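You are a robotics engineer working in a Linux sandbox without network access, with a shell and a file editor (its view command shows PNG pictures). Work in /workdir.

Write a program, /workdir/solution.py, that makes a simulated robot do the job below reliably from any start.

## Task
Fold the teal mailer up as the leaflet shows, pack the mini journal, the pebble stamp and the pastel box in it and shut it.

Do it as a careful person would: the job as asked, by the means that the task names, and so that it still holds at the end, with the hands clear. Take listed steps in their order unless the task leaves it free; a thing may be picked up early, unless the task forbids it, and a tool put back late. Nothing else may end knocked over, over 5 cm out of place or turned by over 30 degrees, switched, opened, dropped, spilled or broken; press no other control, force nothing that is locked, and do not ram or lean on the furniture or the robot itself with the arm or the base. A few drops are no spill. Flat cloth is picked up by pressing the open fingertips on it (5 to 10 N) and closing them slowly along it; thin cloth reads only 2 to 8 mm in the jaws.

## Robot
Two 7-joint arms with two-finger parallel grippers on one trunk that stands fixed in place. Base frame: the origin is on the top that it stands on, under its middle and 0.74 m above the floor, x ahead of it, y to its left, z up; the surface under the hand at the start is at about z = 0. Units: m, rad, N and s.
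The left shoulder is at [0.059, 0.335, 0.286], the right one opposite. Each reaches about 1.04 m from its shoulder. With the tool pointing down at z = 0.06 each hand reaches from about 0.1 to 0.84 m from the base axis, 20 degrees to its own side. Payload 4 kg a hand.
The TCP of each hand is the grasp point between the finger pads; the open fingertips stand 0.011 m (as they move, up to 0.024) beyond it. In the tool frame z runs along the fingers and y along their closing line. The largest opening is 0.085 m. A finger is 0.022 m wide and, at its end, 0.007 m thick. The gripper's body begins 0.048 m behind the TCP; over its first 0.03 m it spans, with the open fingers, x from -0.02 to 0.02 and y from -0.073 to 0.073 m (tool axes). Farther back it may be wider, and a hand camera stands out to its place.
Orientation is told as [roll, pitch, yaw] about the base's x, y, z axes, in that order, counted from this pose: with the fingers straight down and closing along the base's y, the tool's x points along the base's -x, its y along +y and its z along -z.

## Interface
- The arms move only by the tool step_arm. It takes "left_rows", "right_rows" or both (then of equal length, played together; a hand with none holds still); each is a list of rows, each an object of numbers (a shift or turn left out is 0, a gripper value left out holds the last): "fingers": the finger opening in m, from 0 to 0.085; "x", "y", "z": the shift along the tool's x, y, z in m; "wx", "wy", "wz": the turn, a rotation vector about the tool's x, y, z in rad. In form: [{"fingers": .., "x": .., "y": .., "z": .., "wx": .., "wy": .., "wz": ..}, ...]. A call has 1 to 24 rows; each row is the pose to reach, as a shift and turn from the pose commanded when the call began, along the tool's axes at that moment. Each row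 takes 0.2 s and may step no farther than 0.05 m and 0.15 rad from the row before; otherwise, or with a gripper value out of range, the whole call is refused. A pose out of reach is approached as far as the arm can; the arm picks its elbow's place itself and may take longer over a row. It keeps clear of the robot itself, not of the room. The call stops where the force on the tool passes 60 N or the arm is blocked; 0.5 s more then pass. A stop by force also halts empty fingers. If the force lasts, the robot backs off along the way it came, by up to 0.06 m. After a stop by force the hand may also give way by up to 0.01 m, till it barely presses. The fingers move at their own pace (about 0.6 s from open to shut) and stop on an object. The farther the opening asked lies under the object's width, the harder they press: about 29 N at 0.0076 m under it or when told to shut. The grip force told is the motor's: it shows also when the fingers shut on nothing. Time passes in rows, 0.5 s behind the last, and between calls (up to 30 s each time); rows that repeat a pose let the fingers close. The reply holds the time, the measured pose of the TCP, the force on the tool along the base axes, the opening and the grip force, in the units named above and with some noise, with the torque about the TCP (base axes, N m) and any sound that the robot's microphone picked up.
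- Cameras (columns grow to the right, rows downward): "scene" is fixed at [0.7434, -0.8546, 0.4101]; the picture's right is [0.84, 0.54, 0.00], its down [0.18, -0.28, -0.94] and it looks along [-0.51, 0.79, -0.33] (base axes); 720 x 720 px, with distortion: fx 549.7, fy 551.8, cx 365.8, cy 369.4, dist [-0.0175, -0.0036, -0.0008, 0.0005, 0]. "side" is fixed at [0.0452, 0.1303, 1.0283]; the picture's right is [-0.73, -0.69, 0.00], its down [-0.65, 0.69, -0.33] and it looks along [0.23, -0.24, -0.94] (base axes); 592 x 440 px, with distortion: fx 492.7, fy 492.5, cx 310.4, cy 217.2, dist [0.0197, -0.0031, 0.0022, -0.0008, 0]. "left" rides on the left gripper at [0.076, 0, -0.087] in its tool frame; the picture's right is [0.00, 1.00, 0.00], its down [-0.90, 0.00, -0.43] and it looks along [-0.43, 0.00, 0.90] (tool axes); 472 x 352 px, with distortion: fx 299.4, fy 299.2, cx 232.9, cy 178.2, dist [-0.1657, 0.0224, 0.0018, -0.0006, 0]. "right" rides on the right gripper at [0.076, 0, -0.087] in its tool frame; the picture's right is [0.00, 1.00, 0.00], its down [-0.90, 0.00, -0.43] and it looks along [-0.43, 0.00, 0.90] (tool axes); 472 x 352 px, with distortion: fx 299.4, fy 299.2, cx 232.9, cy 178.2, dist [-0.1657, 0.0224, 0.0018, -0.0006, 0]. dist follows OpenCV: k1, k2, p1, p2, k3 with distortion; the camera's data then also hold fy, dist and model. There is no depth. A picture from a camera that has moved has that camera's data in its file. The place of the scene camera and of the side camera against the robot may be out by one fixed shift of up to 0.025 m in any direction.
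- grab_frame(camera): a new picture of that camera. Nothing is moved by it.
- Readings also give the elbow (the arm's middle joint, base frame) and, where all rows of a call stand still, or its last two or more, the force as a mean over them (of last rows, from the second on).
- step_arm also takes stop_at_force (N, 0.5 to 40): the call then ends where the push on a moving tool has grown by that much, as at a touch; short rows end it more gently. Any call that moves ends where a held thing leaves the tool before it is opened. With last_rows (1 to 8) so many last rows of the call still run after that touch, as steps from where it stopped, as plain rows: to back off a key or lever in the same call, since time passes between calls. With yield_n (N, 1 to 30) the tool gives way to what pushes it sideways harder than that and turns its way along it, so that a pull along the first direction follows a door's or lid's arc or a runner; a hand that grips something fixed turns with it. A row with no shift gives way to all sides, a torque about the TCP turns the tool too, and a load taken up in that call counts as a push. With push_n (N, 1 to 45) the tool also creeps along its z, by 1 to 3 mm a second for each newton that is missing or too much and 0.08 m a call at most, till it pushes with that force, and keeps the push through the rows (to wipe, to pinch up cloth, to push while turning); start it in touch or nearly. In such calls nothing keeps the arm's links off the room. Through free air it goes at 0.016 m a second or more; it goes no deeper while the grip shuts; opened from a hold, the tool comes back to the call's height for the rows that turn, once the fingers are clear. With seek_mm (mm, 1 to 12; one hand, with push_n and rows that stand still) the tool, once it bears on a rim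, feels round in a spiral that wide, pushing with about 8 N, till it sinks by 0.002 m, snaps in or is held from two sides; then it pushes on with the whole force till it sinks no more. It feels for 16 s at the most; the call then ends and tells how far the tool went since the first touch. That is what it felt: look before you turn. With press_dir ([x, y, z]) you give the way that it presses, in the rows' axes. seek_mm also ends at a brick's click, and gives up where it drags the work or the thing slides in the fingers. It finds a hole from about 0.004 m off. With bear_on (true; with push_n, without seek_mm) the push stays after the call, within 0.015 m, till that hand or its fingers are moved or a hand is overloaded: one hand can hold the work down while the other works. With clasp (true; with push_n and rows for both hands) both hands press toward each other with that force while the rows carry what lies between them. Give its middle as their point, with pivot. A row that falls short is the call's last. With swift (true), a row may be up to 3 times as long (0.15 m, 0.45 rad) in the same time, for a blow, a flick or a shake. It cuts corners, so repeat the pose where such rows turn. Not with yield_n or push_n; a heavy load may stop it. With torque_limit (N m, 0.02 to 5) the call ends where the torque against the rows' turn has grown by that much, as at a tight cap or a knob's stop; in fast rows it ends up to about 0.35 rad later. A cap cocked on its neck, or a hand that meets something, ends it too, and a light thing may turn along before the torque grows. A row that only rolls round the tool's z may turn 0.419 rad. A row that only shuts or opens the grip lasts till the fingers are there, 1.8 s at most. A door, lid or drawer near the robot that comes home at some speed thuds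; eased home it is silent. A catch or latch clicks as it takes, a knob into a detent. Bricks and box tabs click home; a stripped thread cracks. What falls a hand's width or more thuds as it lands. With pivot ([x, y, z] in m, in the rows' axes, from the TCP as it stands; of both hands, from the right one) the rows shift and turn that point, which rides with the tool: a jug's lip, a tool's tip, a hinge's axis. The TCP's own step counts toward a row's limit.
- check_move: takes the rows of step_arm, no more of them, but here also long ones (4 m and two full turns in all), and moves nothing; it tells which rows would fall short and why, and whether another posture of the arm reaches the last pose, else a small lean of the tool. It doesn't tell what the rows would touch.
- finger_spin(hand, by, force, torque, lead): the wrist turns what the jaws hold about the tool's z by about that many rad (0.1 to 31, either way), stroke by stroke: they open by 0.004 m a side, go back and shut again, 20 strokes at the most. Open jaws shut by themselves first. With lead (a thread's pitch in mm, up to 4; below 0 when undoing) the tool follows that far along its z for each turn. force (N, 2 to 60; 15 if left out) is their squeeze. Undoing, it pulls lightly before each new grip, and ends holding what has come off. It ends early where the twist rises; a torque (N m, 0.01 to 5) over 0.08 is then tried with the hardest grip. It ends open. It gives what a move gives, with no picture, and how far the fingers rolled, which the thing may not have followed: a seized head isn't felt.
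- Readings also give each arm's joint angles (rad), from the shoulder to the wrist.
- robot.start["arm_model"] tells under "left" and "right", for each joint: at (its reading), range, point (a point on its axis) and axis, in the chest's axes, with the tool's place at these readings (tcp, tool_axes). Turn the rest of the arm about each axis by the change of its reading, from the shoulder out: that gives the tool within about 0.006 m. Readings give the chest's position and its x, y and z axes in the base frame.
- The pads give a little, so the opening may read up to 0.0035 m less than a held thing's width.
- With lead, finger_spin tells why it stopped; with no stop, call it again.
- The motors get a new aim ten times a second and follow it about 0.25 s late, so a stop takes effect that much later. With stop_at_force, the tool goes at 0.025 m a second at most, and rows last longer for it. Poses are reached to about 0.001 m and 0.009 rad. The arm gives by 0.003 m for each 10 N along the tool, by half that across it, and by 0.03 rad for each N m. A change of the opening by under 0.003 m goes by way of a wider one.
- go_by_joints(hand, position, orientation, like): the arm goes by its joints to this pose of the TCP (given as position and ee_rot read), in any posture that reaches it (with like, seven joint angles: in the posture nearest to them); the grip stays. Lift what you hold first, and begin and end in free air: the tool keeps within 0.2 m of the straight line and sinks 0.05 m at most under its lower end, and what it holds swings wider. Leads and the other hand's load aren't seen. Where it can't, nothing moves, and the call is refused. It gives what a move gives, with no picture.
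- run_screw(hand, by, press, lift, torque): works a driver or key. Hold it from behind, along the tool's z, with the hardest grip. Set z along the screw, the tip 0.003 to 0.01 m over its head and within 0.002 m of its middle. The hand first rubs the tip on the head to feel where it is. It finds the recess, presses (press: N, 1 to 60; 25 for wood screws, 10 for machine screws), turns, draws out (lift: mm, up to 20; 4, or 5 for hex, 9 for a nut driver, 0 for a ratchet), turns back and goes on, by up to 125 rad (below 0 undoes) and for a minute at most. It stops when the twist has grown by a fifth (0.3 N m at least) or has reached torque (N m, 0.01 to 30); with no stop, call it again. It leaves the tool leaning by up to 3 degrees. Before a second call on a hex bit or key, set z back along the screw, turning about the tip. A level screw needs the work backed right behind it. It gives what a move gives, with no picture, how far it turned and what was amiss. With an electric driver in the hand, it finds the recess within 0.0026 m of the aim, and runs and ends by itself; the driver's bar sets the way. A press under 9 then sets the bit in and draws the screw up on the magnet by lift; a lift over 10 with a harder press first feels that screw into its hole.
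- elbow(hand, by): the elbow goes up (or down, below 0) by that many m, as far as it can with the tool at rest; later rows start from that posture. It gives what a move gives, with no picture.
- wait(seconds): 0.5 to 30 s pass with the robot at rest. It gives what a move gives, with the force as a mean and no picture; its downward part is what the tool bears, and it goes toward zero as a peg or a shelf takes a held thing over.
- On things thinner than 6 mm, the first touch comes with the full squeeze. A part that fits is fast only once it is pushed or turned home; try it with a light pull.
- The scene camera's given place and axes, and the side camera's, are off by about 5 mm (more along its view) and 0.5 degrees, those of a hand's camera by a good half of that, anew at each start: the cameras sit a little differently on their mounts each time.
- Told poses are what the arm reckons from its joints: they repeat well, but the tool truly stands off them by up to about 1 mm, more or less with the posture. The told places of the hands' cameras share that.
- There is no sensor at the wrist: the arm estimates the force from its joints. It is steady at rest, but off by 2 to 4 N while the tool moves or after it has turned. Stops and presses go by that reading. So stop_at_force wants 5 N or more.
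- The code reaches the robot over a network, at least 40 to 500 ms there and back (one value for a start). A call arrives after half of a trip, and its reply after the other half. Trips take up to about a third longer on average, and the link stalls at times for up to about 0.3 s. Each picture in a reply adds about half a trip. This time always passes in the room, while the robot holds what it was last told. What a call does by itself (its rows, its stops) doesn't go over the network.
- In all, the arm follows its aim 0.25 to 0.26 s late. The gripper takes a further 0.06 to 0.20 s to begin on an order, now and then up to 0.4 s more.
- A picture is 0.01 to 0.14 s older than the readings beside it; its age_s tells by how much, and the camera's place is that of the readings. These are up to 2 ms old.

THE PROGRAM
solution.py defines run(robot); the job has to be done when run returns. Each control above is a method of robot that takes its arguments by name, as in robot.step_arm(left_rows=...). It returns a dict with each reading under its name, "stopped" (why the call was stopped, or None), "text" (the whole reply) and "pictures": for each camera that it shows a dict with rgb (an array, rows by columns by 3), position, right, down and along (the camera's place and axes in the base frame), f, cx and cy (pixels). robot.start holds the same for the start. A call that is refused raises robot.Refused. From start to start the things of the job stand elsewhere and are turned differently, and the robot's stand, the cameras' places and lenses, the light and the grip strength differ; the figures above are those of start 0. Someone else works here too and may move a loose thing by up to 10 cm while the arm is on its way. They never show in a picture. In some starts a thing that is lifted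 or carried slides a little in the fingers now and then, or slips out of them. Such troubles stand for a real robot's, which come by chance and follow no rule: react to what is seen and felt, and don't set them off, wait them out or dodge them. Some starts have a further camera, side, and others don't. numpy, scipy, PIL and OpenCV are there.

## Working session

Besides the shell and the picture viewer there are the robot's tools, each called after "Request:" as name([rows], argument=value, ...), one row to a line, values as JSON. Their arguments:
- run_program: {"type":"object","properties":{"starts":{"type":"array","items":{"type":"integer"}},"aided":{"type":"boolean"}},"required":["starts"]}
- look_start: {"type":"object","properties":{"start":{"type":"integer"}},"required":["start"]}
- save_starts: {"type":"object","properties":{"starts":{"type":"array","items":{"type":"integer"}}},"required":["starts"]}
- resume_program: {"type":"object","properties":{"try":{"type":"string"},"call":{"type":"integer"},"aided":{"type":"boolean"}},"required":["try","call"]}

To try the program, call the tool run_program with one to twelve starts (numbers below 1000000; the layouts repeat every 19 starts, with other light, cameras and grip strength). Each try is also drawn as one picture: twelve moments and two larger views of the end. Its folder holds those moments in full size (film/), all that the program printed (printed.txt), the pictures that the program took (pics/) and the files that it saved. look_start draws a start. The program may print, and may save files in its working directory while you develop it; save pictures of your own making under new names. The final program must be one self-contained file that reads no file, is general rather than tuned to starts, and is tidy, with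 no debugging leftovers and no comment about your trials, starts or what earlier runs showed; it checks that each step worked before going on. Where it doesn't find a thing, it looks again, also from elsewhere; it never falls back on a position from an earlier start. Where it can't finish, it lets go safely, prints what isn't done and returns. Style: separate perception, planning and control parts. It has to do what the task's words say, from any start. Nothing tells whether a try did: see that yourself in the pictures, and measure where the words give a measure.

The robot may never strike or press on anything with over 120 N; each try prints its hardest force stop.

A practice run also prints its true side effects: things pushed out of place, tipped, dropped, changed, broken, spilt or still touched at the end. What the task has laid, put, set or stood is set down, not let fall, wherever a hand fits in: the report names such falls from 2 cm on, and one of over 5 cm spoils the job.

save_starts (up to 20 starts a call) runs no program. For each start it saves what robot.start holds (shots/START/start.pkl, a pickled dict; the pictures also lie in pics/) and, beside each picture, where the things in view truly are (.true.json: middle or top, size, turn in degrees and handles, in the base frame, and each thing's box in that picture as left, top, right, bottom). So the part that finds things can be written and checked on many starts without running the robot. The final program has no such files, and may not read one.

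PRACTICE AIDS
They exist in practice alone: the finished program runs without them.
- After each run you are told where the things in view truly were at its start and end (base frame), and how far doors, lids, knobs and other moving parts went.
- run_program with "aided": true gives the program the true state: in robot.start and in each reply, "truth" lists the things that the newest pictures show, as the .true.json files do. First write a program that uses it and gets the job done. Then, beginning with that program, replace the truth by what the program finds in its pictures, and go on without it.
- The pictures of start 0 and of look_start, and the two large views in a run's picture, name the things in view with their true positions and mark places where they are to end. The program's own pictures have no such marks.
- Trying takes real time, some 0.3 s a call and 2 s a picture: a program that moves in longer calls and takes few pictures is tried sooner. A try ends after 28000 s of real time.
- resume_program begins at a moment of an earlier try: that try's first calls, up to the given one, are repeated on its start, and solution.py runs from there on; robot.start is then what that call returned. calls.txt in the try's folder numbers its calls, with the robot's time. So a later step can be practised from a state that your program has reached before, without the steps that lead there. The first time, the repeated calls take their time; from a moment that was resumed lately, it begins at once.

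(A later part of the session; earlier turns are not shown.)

```bash
cd /workdir; cat src/a_head.py src/b_models.py src/c_1views.py
```

```text
"""Fold the teal mailer, pack the three things in it and shut it.

One hand holds the card down while the other makes a fold. Creases are bent past
their final angle and held there, because the card springs back. When the arms
cannot make a fold where the mailer lies, the mailer is slid to a better place.

Mailer frame: origin under the middle of its floor, X towards the front wall,
Z up. The card and the strokes on it are given in mm and degrees, all else in m
and rad.
"""
import contextlib
import itertools
import re
from dataclasses import dataclass, field, replace

import cv2
import numpy as np
from scipy import ndimage, sparse
from scipy.sparse.csgraph import dijkstra
from scipy.spatial import cKDTree
from scipy.spatial.transform import Rotation

HANDS = ("left", "right")
MM = 0.001
X, Y, Z = np.eye(3)


class Setback(Exception):
    """A step did not work; it may be tried again."""


class GiveUp(Exception):
    """The job cannot be finished."""


# ======================================================================
# Geometry
# ======================================================================

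def other(hand):
    return HANDS[hand == "left"]


def norm(v):
    return np.sqrt(dot(v, v))


def dot(a, b):
    return np.einsum("...i,...i->...", a, b)


def unit(v):
    return v / np.maximum(norm(v), 1e-9)[..., None]


def wrap(angle):
    return (angle + np.pi) % (2 * np.pi) - np.pi


def polar(radius, degrees):
    return radius * np.array([np.cos(np.radians(degrees)), np.sin(np.radians(degrees))])


def rotation(vector):
    return Rotation.from_rotvec(vector).as_matrix()


def turn_between(a, b):
    """Rotation vector, in the axes of a, that turns a into b."""
    return Rotation.from_matrix(a.T @ b).as_rotvec()


def angle_about(a, b, axis):
    return np.arctan2(dot(np.cross(a, b), axis), dot(a, b))


def upright(camera_side):
    """Tool axes with the fingers straight down and the camera on the given side."""
    return np.column_stack([camera_side, np.cross(-Z, camera_side), -Z])


def lean(toward, degrees):
    """Rotation that tips the top of an upright tool toward a level direction."""
    return rotation(np.cross(Z, toward) * np.radians(degrees))


def heading(degrees):
    return np.append(polar(1.0, degrees), 0.0)


def frame_of(place):
    """Origin and axes of places (x, y, yaw) on the table."""
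    place = np.asarray(place, float)
    return place * [1, 1, 0], rotation(place * [0, 0, 1])


def to_world(place, points):
    origin, axes = frame_of(place)
    return points @ np.swapaxes(axes, -1, -2) + origin[..., None, :]


def along_outline(polygon, spacing):
    """Points at about the given spacing round a polygon, and the direction of their edges."""
    points, directions = [], []
    for a, b in zip(polygon, np.roll(polygon, -1, axis=0)):
        count = max(1, round(norm(b - a) / spacing))
        points += [a + (b - a) * (i + 0.5) / count for i in range(count)]
        directions += [unit(b - a)] * count
    return np.array(points), np.array(directions)


# ======================================================================
# Models of the mailer and of the robot
# ======================================================================

CARD = 3.0
HALF_DEPTH = 56.5
WALL = 63.0
EAR_CREASE = 95.0
SIDE_CREASE = 98.2
WALL_TOP = 6.9
INNER_WALL = 60.4
LID = 110.0
WING_CREASE = 87.2
TUCK = 56.0
SIDES = {1: "right", -1: "left"}


@dataclass
class Panel:
    """A piece of the flat blank; its crease runs through `crease`, across `outward`."""
    parent: str
    crease: np.ndarray
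    outward: np.ndarray
    outline: list


def blank_panels():
    def rectangle(x0, x1, y0, y1):
        return [(x0, y0), (x1, y0), (x1, y1), (x0, y1)]

    rim = HALF_DEPTH + WALL
    fold = rim + LID
    top = SIDE_CREASE + WALL
    inner = top + WALL_TOP
    ear = [(4, 0), (4, 49), (8, 53), (46.2, 53), (60.5, 27.5), (62, 0)]
    wing = [(2, 0), (7, 15), (15, 27), (25, 36), (50, 53), (83, 53), (102, 0)]
    tuck = [(0, 81), (34, 81), (45, 78), (53, 70), (TUCK, 59)]
    tuck += [(u, -v) for u, v in reversed(tuck)]
    panels = {
        "floor": Panel(None, None, None, rectangle(-HALF_DEPTH, HALF_DEPTH, -SIDE_CREASE, SIDE_CREASE)),
        "front wall": Panel("floor", X * HALF_DEPTH, X, rectangle(HALF_DEPTH, rim, -EAR_CREASE, EAR_CREASE)),
        "back wall": Panel("floor", -X * HALF_DEPTH, -X, rectangle(-HALF_DEPTH, -rim, -EAR_CREASE, EAR_CREASE)),
        "lid": Panel("back wall", -X * rim, -X, rectangle(-rim, -fold, -WING_CREASE, WING_CREASE)),
        "tuck flap": Panel("lid", -X * fold, -X, [(-fold - u, v) for u, v in tuck]),
    }
    for s, side in SIDES.items():
        for e, end in ((1, "front"), (-1, "back")):
            outline = [(e * (HALF_DEPTH + u), s * (EAR_CREASE + v)) for u, v in ear]
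            panels[f"{side} {end} ear"] = Panel(f"{end} wall", s * Y * EAR_CREASE, s * Y, outline)
        edge = s * (inner + INNER_WALL)
        panels[f"{side} outer wall"] = Panel(
            "floor", s * Y * SIDE_CREASE, s * Y, rectangle(-57.7, 57.7, s * SIDE_CREASE, s * top))
        panels[f"{side} wall top"] = Panel(
            f"{side} outer wall", s * Y * top, s * Y, rectangle(-53.5, 53.5, s * top, s * inner))
        panels[f"{side} inner wall"] = Panel(
            f"{side} wall top", s * Y * inner, s * Y,
            [(-53.5, s * inner), (53.5, s * inner), (50.5, edge), (-50.5, edge)])
        panels[f"{side} lid wing"] = Panel(
            "lid", s * Y * WING_CREASE, s * Y, [(-rim - u, s * (WING_CREASE + v)) for u, v in wing])
    return panels


PANELS = blank_panels()
CREASES = [name for name in PANELS if name != "floor"]


def panel_frames(folds):
    """For each panel, the rotation and shift (m) from the flat blank to the folded mailer."""
    frames = {"floor": (np.eye(3), np.zeros(3))}
    for name in CREASES:
        panel = PANELS[name]
        axes, shift = frames[panel.parent]
        pivot = (panel.crease + Z * CARD / 2) * MM
        bend = cv2.Rodrigues(np.cross(panel.outward, Z) * np.radians(folds.get(name, 0.0)))[0]
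        frames[name] = (axes @ bend, shift + axes @ (pivot - bend @ pivot))
    return frames


def panel_corners(name):
    """Corners (m) of a panel's middle layer in the flat blank, anticlockwise from above."""
    corners = np.array([(x, y, CARD / 2) for x, y in PANELS[name].outline]) * MM
    return corners if np.cross(corners[1] - corners[0], corners[2] - corners[1])[2] > 0 else corners[::-1]


def card_points(folds):
    """Points (m, mailer frame) spread over all panels."""
    cloud = []
    for name, (axes, shift) in panel_frames(folds).items():
        rim, _ = along_outline(panel_corners(name), 0.02)
        cloud.append(np.vstack([rim, (rim[::2] + rim.mean(0)) / 2]) @ axes.T + shift)
    return np.vstack(cloud)


FINGER_HALF_WIDTH = 11.0
FINGER_THICKNESS = 7.0
WIDE_OPEN = 85.0
TOOL_AT_REST = np.diag([-1.0, 1.0, -1.0])
HAND_BALLS = np.array([
    (0, 0, 0.008, 0.016), (0, 0, -0.02, 0.024), (0, 0.043, -0.058, 0.024), (0, -0.043, -0.058, 0.024),
    (0.078, 0, -0.1, 0.026), (0.055, 0.025, -0.16, 0.025), (0.055, -0.025, -0.16, 0.025),
    (-0.005, 0, -0.105, 0.047), (0, 0, -0.17, 0.044), (0, 0, -0.24, 0.048)])
FINGER_BALLS = [(0.003, 0.012, 0.019), (0.008, -0.01, 0.021), (0.015, -0.035, 0.025)]
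ARM_RADII = np.r_[HAND_BALLS[:, 3], [0.055, 0.048, 0.048, 0.065], [0.055] * 3]
STAND = [((0, 0, 0), (0, 0, 0.05), 0.048), ((-0.07, 0, 0.085), (0.04, 0, 0.085), 0.04),
         ((0, 0, 0.08), (-0.2, 0, 0.9), 0.03)]
BASE_RADIUS = 0.05


def fingertip_lead(opening):
    """How far (mm) the fingertips stand beyond the TCP at an opening (mm)."""
    return np.sqrt(57.5 ** 2 - (opening / 2 - 5.7) ** 2) - 33.0


class Arm:
    """Kinematics of one arm."""

    def __init__(self, model, chest):
        self.reference = np.array(model["at"])
        self.low, self.high = np.array(model["range"]).T
        self.points = np.array(model["point"]) + chest
        self.axes = unit(np.array(model["axis"]))
        self.tcp = np.array(model["tcp"]) + chest
        self.tool = Rotation.from_matrix(np.array(model["tool_axes"]).T).as_matrix()
        tcp, _, points, axes = self.forward(np.zeros(7))
        self.signs = np.sign(axes[:, 1] + axes[:, 2])
        self.shoulder = np.append(points[0, :2], points[1, 2])
        self.upper, self.fore, self.hand = np.diff(np.append(points[[1, 3, 5], 2], tcp[2]))

    def forward(self, joints):
        """TCP, tool axes, and a point on and the direction of each joint's axis, for arrays of postures."""
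        shift = np.zeros(joints.shape[:-1] + (3,))
        axes, points, directions = rotation(shift), [], []
        for point, axis, angle in zip(self.points, self.axes, (joints - self.reference).T):
            turn = rotation(np.multiply.outer(angle, axis))
            points.append(axes @ point + shift)
            directions.append(axes @ axis)
            axes = axes @ turn
            shift = points[-1] - axes @ point
        return axes @ self.tcp + shift, axes @ self.tool, np.array(points), np.array(directions)

    def track(self, joints, tcp, tool):
        """The joint angles nearest to the given ones that reach a pose; None if there are none."""
        joints = np.array(joints, float)
        for _ in range(15):
            at, axes, points, directions = self.forward(joints)
            error = np.r_[tcp - at, axes @ turn_between(axes, tool)]
            if norm(error) < 2e-4:
                return joints if np.all((joints > self.low) & (joints < self.high)) else None
            jacobian = np.vstack([np.cross(directions, at - points).T, directions.T])
            change = jacobian.T @ np.linalg.solve(jacobian @ jacobian.T + 1e-5 * np.eye(6), error)
            joints += change * min(1.0, 0.3 / np.abs(change).max())
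        return None

    def postures(self, tcp, tool, swivel):
        """Closed-form postures for arrays of poses, the elbow swung out of the vertical by `swivel`.

        Gives the joint angles, the balls that wrap the arm and the room (m) left to the arm's limits.
        """
        wrist = tcp - self.hand * tool[..., 2]
        span = norm(wrist - self.shoulder)
        ahead = (wrist - self.shoulder) / span[..., None]
        up = unit(Z - ahead * ahead[..., 2:])
        bulge = np.cos(swivel)[..., None] * up + np.sin(swivel)[..., None] * np.cross(ahead, up)
        length = np.clip(span, 0.2, self.upper + self.fore - 1e-3)[..., None]
        foot = (self.upper ** 2 - self.fore ** 2 + length ** 2) / (2 * length)
        elbow = self.shoulder + foot * ahead + np.sqrt(self.upper ** 2 - foot ** 2) * bulge
        upper, fore = (elbow - self.shoulder) / self.upper, unit(wrist - elbow)
        elbow_axis = np.cross(bulge, ahead)
        shoulder_axis = unit(np.cross(Z, upper))
        wrist_axis = unit(np.cross(fore, tool[..., 2]))
        joints = self.signs * np.stack([
            angle_about(Y, shoulder_axis, Z), angle_about(Z, upper, shoulder_axis),
            angle_about(shoulder_axis, elbow_axis, upper), angle_about(upper, fore, elbow_axis),
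            angle_about(elbow_axis, wrist_axis, fore), angle_about(fore, tool[..., 2], wrist_axis),
            angle_about(wrist_axis, -tool[..., 1], tool[..., 2])], axis=-1)
        slack = np.minimum(self.high - joints, joints - self.low)
        slack[..., 3] = np.abs(joints[..., 5]) - 0.1
        room = np.minimum(0.15 * (slack.min(-1) - 0.08), np.minimum(span - 0.25, 0.728 - span))
        return joints, self.wrap_in_balls(tcp, tool, wrist, elbow), room

    def balls(self, joints):
        tcp, tool, points, _ = self.forward(joints)
        return self.wrap_in_balls(tcp, tool, points[5], points[3])

    def outward_shape(self, joints, opening):
        """Balls (x, y, z, radius) that cover all that a camera sees of the arm and the stand."""
        tcp, tool = self.forward(joints)[:2]
        shape = [np.c_[self.balls(joints), ARM_RADII + 0.008][2:]]
        for side, (out, z, radius) in itertools.product((1, -1), FINGER_BALLS):
            shape.append(np.append(tcp + tool @ [0, side * (opening / 2 + out), z], radius))
        for start, end, radius in STAND + [(self.shoulder * [1, 1, 0], self.shoulder, BASE_RADIUS + 0.01)]:
            shape += [np.append(at, radius + 0.012) for at in np.linspace(start, end, 16)]
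        return np.vstack(shape)

    def wrap_in_balls(self, tcp, tool, wrist, elbow):
        balls = np.empty(elbow.shape[:-1] + (len(ARM_RADII), 3), np.float32)
        balls[..., :len(HAND_BALLS), :] = tcp[..., None, :] + HAND_BALLS[:, :3] @ np.swapaxes(tool, -1, -2)
        links = [wrist + (elbow - wrist) * t for t in (0, 0.3, 0.62, 1)]
        links += [elbow + (self.shoulder - elbow) * t for t in (0.25, 0.5, 0.75)]
        for i, point in enumerate(links, len(HAND_BALLS)):
            balls[..., i, :] = point
        return balls


def gap_between_arms(one, another):
    """Least gap between each of the ball sets (..., a, balls, 3) and each of (..., b, balls, 3)."""
    count = len(ARM_RADII)
    p = one.reshape(one.shape[:-3] + (-1, 3))
    q = another.reshape(another.shape[:-3] + (-1, 3))
    squares = dot(p, p)[..., None] + dot(q, q)[..., None, :] - 2 * p @ np.swapaxes(q, -1, -2)
    distances = np.sqrt(np.abs(squares)).reshape(one.shape[:-2] + (count, -1, count))
    near_tool = 0.012 * (np.arange(count) < len(HAND_BALLS) - 1)
    radii = (ARM_RADII - near_tool).astype(np.float32)
    return ((distances - radii[:, None, None]).min(-3) - radii).min(-1)


# ======================================================================
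# Perception: pictures
# ======================================================================

HAND_CAMERA = np.array([0.076, 0.0, -0.087])
HAND_CAMERA_PITCH = 25.5


def sample(image, pixels):
    """Values of an image at an array of places; zero outside of it."""
    flat = np.float32(pixels).reshape(len(pixels), -1, 2)
    return cv2.remap(image, flat, None, cv2.INTER_LINEAR).reshape(pixels.shape[:-1] + image.shape[2:])


class View:
    """A picture, its camera, and what its pixels show.

    `mount` is the shift and turn by which the camera truly sits off its told place; all views
    of one camera share it. `card` is 1 on the mailer, -1 beside it and 0 where that cannot be told.
    """

    def __init__(self, camera, picture, mount, robot_shape):
        self.camera, self.mount = camera, mount
        self.position = np.array(picture["position"], float)
        self.axes = np.array([picture["right"], picture["down"], picture["along"]], float)
        self.focal = np.array([picture["f"], picture.get("fy", picture["f"])])
        self.centre = np.array([picture["cx"], picture["cy"]])
        self.distortion = np.array(picture.get("dist", np.zeros(5)), float)
        self.rgb = np.float32(picture["rgb"])
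        red, green, blue = cv2.split(cv2.GaussianBlur(self.rgb, (0, 0), 0.8) + 6)
        redness, yellowness = np.log(red / green), np.log(green / blue)
        self.tealness = green - red
        teal = (redness < -0.22) & (np.abs(yellowness) < 0.3)
        self.wood = (yellowness > 0.27) & (redness > -0.02) & (green > 60)
        hidden = self.covered_by(robot_shape) & ~self.wood & ~teal
        self.open = np.float32(~hidden)
        murky = (green < np.where(redness < -0.05, 90, 55)) & (redness < 0.2)
        self.card = np.float32(teal) - ~(teal | hidden | murky)

    def overlook(self, ball):
        """Take what shows within a ball (x, y, z, radius) for something in front of the card."""
        self.card[self.covered_by(ball[None]) & (self.card < 0)] = 0

    def in_camera(self, points):
        told = (points - self.position) @ self.axes.T
        return told + self.mount[:3] + np.cross(self.mount[3:], told)

    def project(self, points):
        local = self.in_camera(points)
        x, y = np.moveaxis(local[..., :2] / np.maximum(local[..., 2:], 0.01), -1, 0)
        k1, k2, p1, p2, k3 = self.distortion
        square = np.minimum(x * x + y * y, 1.6)
        gain = 1 + square * (k1 + square * (k2 + square * k3)) + np.clip(2 * (p1 * y + p2 * x), -0.02, 0.02)
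        return np.stack([x * gain + p2 * square, y * gain + p1 * square], axis=-1) * self.focal + self.centre

    def scale(self, points):
        """Pixels per metre at points."""
        return self.focal[0] / np.maximum(self.in_camera(points)[..., 2], 0.05)

    def colours_at(self, points, unseen):
        """The colours that points show; `unseen` where the robot hides them or they are out of the picture."""
        pixels = self.project(points)
        return np.where(sample(self.open, pixels)[..., None] > 0.99, sample(self.rgb, pixels), np.float32(unseen))

    def covered_by(self, balls):
        height, width = self.rgb.shape[:2]
        grid = np.dstack(np.meshgrid(np.arange(1.5, width, 4), np.arange(1.5, height, 4)))
        ideal = cv2.undistortPoints(((grid - self.centre) / self.focal).reshape(-1, 1, 2), np.eye(3), self.distortion)
        rays = unit(np.c_[ideal[:, 0], np.ones(len(ideal))])
        centres = self.in_camera(balls[:, :3])
        apart = norm(centres) > balls[:, 3] + 0.02
        covered = rays @ centres[apart].T > np.sqrt(dot(centres, centres)[apart] - balls[apart, 3] ** 2)
        return cv2.resize(np.uint8(covered.any(1)).reshape(grid.shape[:2]), (width, height)) > 0

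    def silhouette(self, polygons):
        mask = np.zeros(self.card.shape, np.float32)
        for pixels in polygons:
            cv2.fillPoly(mask, [np.int32(pixels * 16)], 1, shift=4)
        return mask

    def card_edge(self, pixels, outward, reach):
        """How far (px) outward of each pixel the nearest edge of the card shows; NaN if none within reach."""
        steps = np.arange(-60.0, 61.0)
        lines = pixels[:, None] + steps[:, None] * outward[:, None]
        card, tealness = sample(self.card, lines), sample(self.tealness, lines)
        inside = card > 0.5
        ends = inside & np.roll(inside, 2, 1) & ~np.roll(inside, -1, 1) & (np.roll(card, -4, 1) < -0.5)
        distance = np.where(ends & (np.abs(steps) < np.minimum(reach, 55)[:, None]), np.abs(steps), np.inf)
        nearest = distance.argmin(1)
        across = np.take_along_axis(tealness, np.clip(nearest[:, None] + np.arange(-3, 5), 0, len(steps) - 1), 1)
        high, low = across[:, :3].max(1, keepdims=True), across[:, -2:].min(1, keepdims=True) / 2
        share = np.clip((across - low) / np.maximum(high - low, 1) * 2 - 0.5, 0, 1)
        share[:, :2] = 1
        return np.where(np.isfinite(distance.min(1)), steps[nearest] - 3.5 + share.sum(1), np.nan)
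```

```bash
cd /workdir; cat src/c_2mailer.py src/c_3things.py src/c_4room.py
```

```text
# ======================================================================
# Perception: where the mailer lies and how far it is folded
# ======================================================================

RIMS = {name: along_outline(panel_corners(name), 0.007) for name in PANELS}
RIM_SPLITS = np.cumsum([len(points) for points, _ in RIMS.values()])[:-1]
STOWAGE = np.array(list(itertools.product((-50, 45), (-82, 82), (3, 24)))) * MM
PLACE_DOUBT = np.array([0.02, 0.02, 0.1])
HAND_MOUNT_DOUBT = np.repeat([0.004, 0.006], 3)
FIXED_MOUNT_DOUBT = np.repeat([0.015, 0.009], 3)


def card_rims(place, folds):
    """Points round all panels, with the directions of their edges and the panels' normals."""
    origin, turn = frame_of(place)
    rims = []
    for name, (axes, shift) in panel_frames(folds).items():
        points, directions = RIMS[name]
        rims.append([points @ axes.T + shift, directions @ axes.T, np.tile(axes[:, 2], (len(points), 1))])
    points, directions, normals = np.concatenate(rims, axis=1) @ turn.T
    return points + origin, directions, normals


def outline_misfit(view, rims, reach):
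    """Compares the model's outline with a view.

    Gives the rim points whose edge shows, how far (m) it shows off them, and in which direction.
    """
    points, directions, normals = rims
    facing = np.sign(dot(view.position - points, normals))[:, None]
    faces = points + facing * normals * CARD / 2 * MM
    pixels, scale = view.project(faces), view.scale(faces)
    outward = facing * unit(view.project(faces + MM * directions) - pixels)[:, ::-1] * [-1, 1]
    covered = view.silhouette(np.split(pixels, RIM_SPLITS))
    probes = np.stack([np.full_like(scale, 2.0), 2.5 + 0.004 * scale], axis=1)
    outer = (sample(1 - covered, pixels[:, None] + probes[..., None] * outward[:, None]) > 0.5).all(1)
    offsets = view.card_edge(pixels, outward, reach * scale + 2)
    seen = np.flatnonzero(outer & np.isfinite(offsets))
    slope = dot(view.project(faces[seen, None] + MM * np.eye(3)) - pixels[seen, None], outward[seen, None]) / MM
    return seen, offsets[seen] / norm(slope), unit(slope)


def best_of_search(score, centre, spread, count, rounds=5):
    """The values near a centre with the highest score, by ever narrower random sampling."""
    chance = np.random.default_rng(0)
    tried = np.vstack([centre, centre + chance.uniform(-1, 1, (count, len(centre))) * spread])
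    spread = 2.0 * np.array(spread) / count ** (1 / len(centre))
    for _ in range(rounds):
        best = tried[np.argsort(-score(tried), kind="stable")[:30]]
        tried = np.vstack([best, np.repeat(best, 30, axis=0) + chance.normal(0, spread, (900, len(centre)))])
        spread = spread * 0.6
    return tried[score(tried).argmax()]


@dataclass
class Mailer:
    """A belief about the mailer. `doubt` (m) is how far its corners may be off."""
    place: np.ndarray
    folds: dict
    doubt: float = 1.0

    def points(self):
        return to_world(self.place, card_points(self.folds))

    def middle(self):
        return self.points().mean(0)

    def relative(self, place):
        """A place as counted in the mailer frame."""
        return (place - self.place) @ frame_of(self.place)[1]

    def coverage(self, views):
        """Areas (m^2, summed over the views) within its outline that show card and that show something else."""
        points, areas = card_rims(self.place, self.folds)[0], np.zeros(2)
        for view in views:
            within = view.card * view.silhouette(np.split(view.project(points), RIM_SPLITS))
            teal = (within > 0).sum()
            cv2.fillConvexPoly(within, cv2.convexHull(np.int32(view.project(to_world(self.place, STOWAGE)))), 0)
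            areas += np.array([teal, (within < 0).sum()]) / np.median(view.scale(points)) ** 2
        return areas

    def agreement(self, views):
        return self.coverage(views) @ [1, -1]

    def shows_in(self, views):
        card, something_else = self.coverage(views)
        return self.doubt < 0.0015 and something_else < 0.12 * card

    def searched(self, views, spread):
        """The same shape at the place nearby where most of it falls on teal."""
        cloud = card_points(self.folds)[::3]

        def score(places):
            points = to_world(places, cloud)
            return sum(sample(view.card, view.project(points)).sum(1) for view in views)

        return replace(self, place=best_of_search(score, self.place, spread, 12000))

    def with_best_angle(self, views, crease):
        """The same mailer with one crease at the angle that the views agree with best."""
        rivals = [replace(self, folds=self.folds | {crease: angle}) for angle in range(-50, 101, 10)]
        rivals = [rival for rival in rivals if card_points(rival.folds)[:, 2].min() > -0.006]
        return max(rivals + [self], key=lambda rival: rival.agreement(views)
                   - 1e-5 * abs(rival.folds.get(crease, 0) - self.folds.get(crease, 0)))

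    def fitted(self, views, expected, mounts=None):
        """The place and folds, near the expected folds, whose outline fits the views best.

        The camera mounts that are given are adjusted along with them.
        """
        mounts = mounts or {}
        count = 3 + len(CREASES)
        values = np.concatenate([self.place, [self.folds.get(name, 0) for name in CREASES], *mounts.values()])
        prior = np.r_[self.place, [expected.get(name, 0) for name in CREASES], np.zeros(6 * len(mounts))]
        doubts = np.concatenate([PLACE_DOUBT, [crease_doubt(name, expected) for name in CREASES]]
                                + [HAND_MOUNT_DOUBT if name in HANDS else FIXED_MOUNT_DOUBT for name in mounts])

        def rims_at(values):
            return card_rims(values[:3], dict(zip(CREASES, values[3:])))

        for reach in (0.03, 0.025, 0.02, 0.015, 0.012, 0.009, 0.007, 0.005, 0.004, 0.004):
            rims = rims_at(values)
            motion = np.array([rims_at(values[:count] + step)[0] - rims[0] for step in 1e-4 * np.eye(count)]) / 1e-4
            normal, pull = np.diag(doubts ** -2.0), (prior - values) / doubts ** 2
            for view in views:
                seen, offsets, directions = outline_misfit(view, rims, reach)
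                slopes = np.zeros((len(seen), len(values)))
                slopes[:, :count] = dot(motion[:, seen], directions).T
                if view.camera in mounts:
                    first, local = count + 6 * list(mounts).index(view.camera), directions @ view.axes.T
                    slopes[:, first:first + 6] = np.c_[local, np.cross(view.in_camera(rims[0][seen]), local)]
                noise = 0.002 ** 2 + view.scale(rims[0][seen]) ** -2.0
                weights = 1 / (noise * (1 + (2 * offsets / reach) ** 2) ** 2)
                normal += slopes.T * weights @ slopes
                pull += slopes.T * weights @ offsets
            values = values + np.linalg.solve(normal, pull)
            for mount, found in zip(mounts.values(), values[count:].reshape(-1, 6)):
                mount[:] = found
        doubt = np.sqrt(np.diag(np.linalg.inv(normal))[:3] @ [1, 1, 0.12 ** 2])
        return Mailer(values[:3], dict(zip(CREASES, values[3:])), doubt)


def crease_doubt(name, expected):
    """By how many degrees a crease may stand off its expected angle. Locked side walls stiffen the tray."""
    locked = [side for side in SIDES.values() if expected.get(f"{side} inner wall") == 90]
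    if name not in expected:
        return 3.0 if PANELS[name].parent in expected else 0.3
    if "wall" in name and (name.split()[0] in locked or len(locked) == 2):
        return 1.5
    return 10.0


# ======================================================================
# Perception: the things to pack and the board under them
# ======================================================================

PINE, WALNUT, TEAL = (215, 170, 115), (95, 68, 58), (55, 115, 115)
COLOUR_AXES = np.float32([[0.3, 0.3, 0.3], [0.7, -0.7, 0], [0.4, 0.4, -0.8]])


@dataclass(frozen=True)
class Thing:
    """A block (mm) and the print on its top: a ground colour and patches (x, y, width, length, colour)."""
    name: str
    width: float
    length: float
    height: float
    colour: tuple
    patches: tuple = ()

    def corners(self):
        return np.array([(-1, -1, 0), (1, -1, 0), (1, 1, 0), (-1, 1, 0)]) * [self.width, self.length, 0] * MM / 2

    def drawing(self, cell, ground):
        """Its top as it looks on a ground, in cells of the given size (mm)."""
        x, y = (np.arange(-(count := round(0.62 * size / cell)), count + 1) * cell for size in (self.width, self.length))
        image = np.float32(ground)
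        for at_x, at_y, width, length, colour in ((0, 0, self.width, self.length, self.colour), *self.patches):
            cover = np.outer(np.clip((length / 2 - np.abs(y - at_y)) / cell + 0.5, 0, 1),
                             np.clip((width / 2 - np.abs(x - at_x)) / cell + 0.5, 0, 1))
            image = image + cover[..., None] * (colour - image)
        return np.float32(image)


BOARD = Thing("board", 100, 300, 6, WALNUT, ((0, 0, 40, 280, (160, 135, 110)),))
CONTENTS = (
    Thing("mini journal", 55, 78, 18, (130, 175, 220),
          ((0, 0, 38, 78, (125, 120, 122)), (0, 0, 24, 78, (248, 205, 178)), (0, 0, 10, 78, (250, 172, 194)))),
    Thing("pastel box", 40, 66, 18, (250, 235, 95),
          ((-11.5, -15, 9, 28, (245, 140, 150)), (-1, -15, 10, 28, (125, 195, 185)), (13, -15, 4, 28, (220, 100, 45)),
           (0, 14, 28, 12, (205, 185, 70)))),
    Thing("pebble stamp", 36, 56, 19, (235, 220, 185),
          ((0, 0, 28, 49, (175, 172, 172)), (-11, 20, 7, 7, (70, 85, 135)), (11, 13, 5, 21, (90, 100, 140)),
           (11, -15, 4, 9, (90, 100, 140)))),
)


def likeness(image, drawing):
    """Correlation of a drawing with each part of an image. A chequered channel keeps plain parts from matching."""
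    def features(rgb, chequer):
        plain = cv2.GaussianBlur(rgb @ COLOUR_AXES.T, (0, 0), 0.8)
        return np.dstack([plain, np.float32(np.indices(rgb.shape[:2]).sum(0) % 2 * chequer)])

    return cv2.matchTemplate(features(image, 30), features(drawing, 0), cv2.TM_CCOEFF_NORMED)


def best_match(thing, views, centre, radius, yaws, cell, top):
    """The place at which the views show the thing's top best, and the likeness there in the clearest view."""
    drawings = [thing.drawing(cell, ground) for ground in (PINE, WALNUT, TEAL) if ground != thing.colour]
    rim = np.array(drawings[0].shape[:2]) // 2
    count = int(radius / MM / cell)
    rows, columns = (np.arange(-count - extra, count + extra + 1) * cell * MM for extra in rim)
    cells = np.stack(np.broadcast_arrays(columns, rows[:, None], top), axis=-1)
    found = []
    for yaw in yaws:
        points = to_world([*centre[:2], yaw], cells)
        images = [view.colours_at(points, PINE) for view in views]
        for drawing in drawings:
            scores = np.array([likeness(image, drawing) for image in images]).clip(0)
            total = (scores ** 4).sum(0)
            row, column = np.unravel_index(total.argmax(), total.shape)
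            place = np.append(points[row + rim[0], column + rim[1], :2], yaw)
            found.append((total.max(), place, scores[:, row, column].max()))
    return max(found, key=lambda match: match[0])[1:]


def find_thing(thing, views, centre, radius, level_at):
    """The place of a thing within a radius of a centre; None if it doesn't show there.

    `level_at` gives the height of what lies under a place.
    """
    coarse = (radius, np.arange(0, 360, 15), thing.width / 12)
    fine = (thing.width / 5 * MM, np.arange(-9, 10, 1.5), thing.width / 36)
    place = np.append(centre[:2], 0.0)
    for reach, turns, cell in (coarse, fine):
        top = level_at(place) + thing.height * MM
        place, score = best_match(thing, views, place, reach, place[2] + np.radians(turns), cell, top)
    find_thing.score = score
    return place if score > (0.3 if thing is BOARD else 0.65) else None


def find_board(views, centre, radius):
    """The place of the board that the things lie on; None if it doesn't show."""
    places = []
    for thing in CONTENTS:
        place = find_thing(thing, views, *((places[0], 0.25) if places else (centre, radius)), lambda _: BOARD.height * MM)
        places += [] if place is None else [place]
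    if not places:
        return None
    return find_thing(BOARD, views, np.mean(places, axis=0), 0.14 - 0.035 * len(places), lambda _: 0.0)


# ======================================================================
# Perception: the table, and what stands on it and behind it
# ======================================================================

CELL = 0.01
MAP_CORNER = np.array([-0.7, -1.2, 0.0])
MAP_CELLS = MAP_CORNER + CELL * np.moveaxis(np.indices((200, 240, 1))[..., 0], 0, -1)
LEAFLET_HEIGHT = 0.29
LEAFLET_SLOPE = 2.2
BOARD_HEIGHT = 0.026
WALL_ALLOWANCE = 0.03


def within(place, points, thing, margin=0.0):
    """Whether points lie over a thing at a place."""
    origin, axes = frame_of(place)
    return np.all(np.abs((points - origin) @ axes)[..., :2] < thing.corners()[2, :2] + margin, axis=-1)


class Room:
    """A map of the table. Where no view shows its wood, something stands; behind its far edge is a wall."""

    def __init__(self, views, mailer, board):
        self.board = board
        colours = np.array([view.colours_at(MAP_CELLS, np.nan) for view in views])
        seen = np.isfinite(colours[..., 0]).any(0)
        wood = np.any([sample(np.float32(view.wood), view.project(MAP_CELLS)) > 0.9 for view in views], axis=0)
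        blank = cKDTree(mailer.points()).query(MAP_CELLS, distance_upper_bound=0.04)[0] < 0.04
        near = norm(MAP_CELLS - mailer.middle()) < 0.85

        standing = np.vstack([mailer.points(), np.zeros(3)] + ([] if board is None else [to_world(board, BOARD.corners())]))
        self.axes, self.front = self.front_edge(colours, near, mailer)
        spots, cells = standing @ self.axes, MAP_CELLS @ self.axes
        self.low, self.high = spots.min(0) - 0.04, spots.max(0) + 0.04
        beside = (cells[..., 1] > self.low[1] + 0.05) & (cells[..., 1] < self.high[1] - 0.05)
        plain_wood = ndimage.binary_opening(wood & beside & near, np.ones((7, 7)))
        self.wall = min(np.append(cells[plain_wood, 0], self.low[0]))
        self.low[0], self.high[0] = self.wall + 0.05, min(self.front - 0.025, self.high[0] + 0.06)

        bare = wood | blank | (cells[..., 0] > self.front - 0.05) | self.over_board(MAP_CELLS, 0.03)
        taken = ndimage.binary_opening(seen & ~bare, iterations=3) & (cells[..., 0] > self.wall + 0.02)
        taken = ndimage.binary_dilation(taken & beside, iterations=30, mask=taken)
        taken = ndimage.binary_dilation(taken, iterations=8, mask=ndimage.binary_opening(~bare))
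        self.heights = self.leaning_heights(taken)
        solid = np.arange(60) * CELL < self.heights[..., None]
        solid[0, 0, 0] = True
        self.distances = np.float32(ndimage.distance_transform_edt(~solid) - ndimage.distance_transform_edt(solid)) * CELL

    @staticmethod
    def front_edge(colours, near, mailer):
        """The table's axes, and how far along the first one its edge in front of the mailer lies."""
        yellow = np.where(colours[..., 0] > colours[..., 1], colours[..., 1] - colours[..., 2], np.nan)
        slopes = np.clip(np.gradient(np.where(yellow > 12, yellow, np.nan), axis=(1, 2)), -12, 12)
        slope = np.nansum(slopes, axis=1) / np.sqrt(np.isfinite(slopes).sum(1) + 0.5)
        edges = []
        for turn in np.radians(np.arange(-45, 46)):
            axes = frame_of(mailer.place + [0, 0, turn])[1]
            first = (to_world(mailer.place, panel_corners("floor")) @ axes[:, 0]).max()
            drops, at = np.histogram(MAP_CELLS[near] @ axes[:, 0], 25, (first, first + 25 * CELL),
                                     weights=-axes[:2, 0] @ slope[:, near])
            drops = drops[1:] + drops[:-1]
            edges.append((drops.max(), axes, at[drops.argmax() + 1]))
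        return max(edges, key=lambda edge: edge[0])[1:]

    def leaning_heights(self, taken):
        """Heights over the taken cells: the leaflet faces the table's front and leans back."""
        depth = np.zeros(taken.shape)
        for cells, bearing in itertools.product(range(1, 14), (-25, 0, 25)):
            ahead = ndimage.shift(taken, -cells * (self.axes @ heading(bearing))[:2], order=0)
            depth[ahead] = cells * CELL
        return taken * np.minimum(LEAFLET_HEIGHT, 0.02 + LEAFLET_SLOPE * depth)

    def over_board(self, points, margin=0.0):
        return self.board is not None and within(self.board, points, BOARD, margin)

    def level_at(self, place):
        return BOARD.height * MM * self.over_board(place * [1, 1, 0])

    def bears(self, points):
        """Whether points are surely on the table."""
        spots = (points @ self.axes)[..., :2]
        return np.all((spots > self.low[:2]) & (spots < self.high[:2]), axis=-1)

    def to_edge(self, places):
        return self.front - places[:, :2] @ self.axes[:2, 0]

    def clearance(self, points):
        cell = np.clip(np.rint((points - MAP_CORNER) / CELL), 0, np.array(self.distances.shape) - 1).astype(int)
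        to_wall = points @ (self.axes[:, 0] - WALL_ALLOWANCE * Z) - self.wall
        gaps = np.minimum(self.distances[cell[..., 0], cell[..., 1], cell[..., 2]], to_wall)
        if self.board is not None:
            origin, axes = frame_of(self.board)
            beyond = np.abs((points - origin) @ axes) - BOARD.corners()[2] - BOARD_HEIGHT * Z
            gaps = np.minimum(gaps, norm(np.maximum(beyond, 0)))
        return gaps
```

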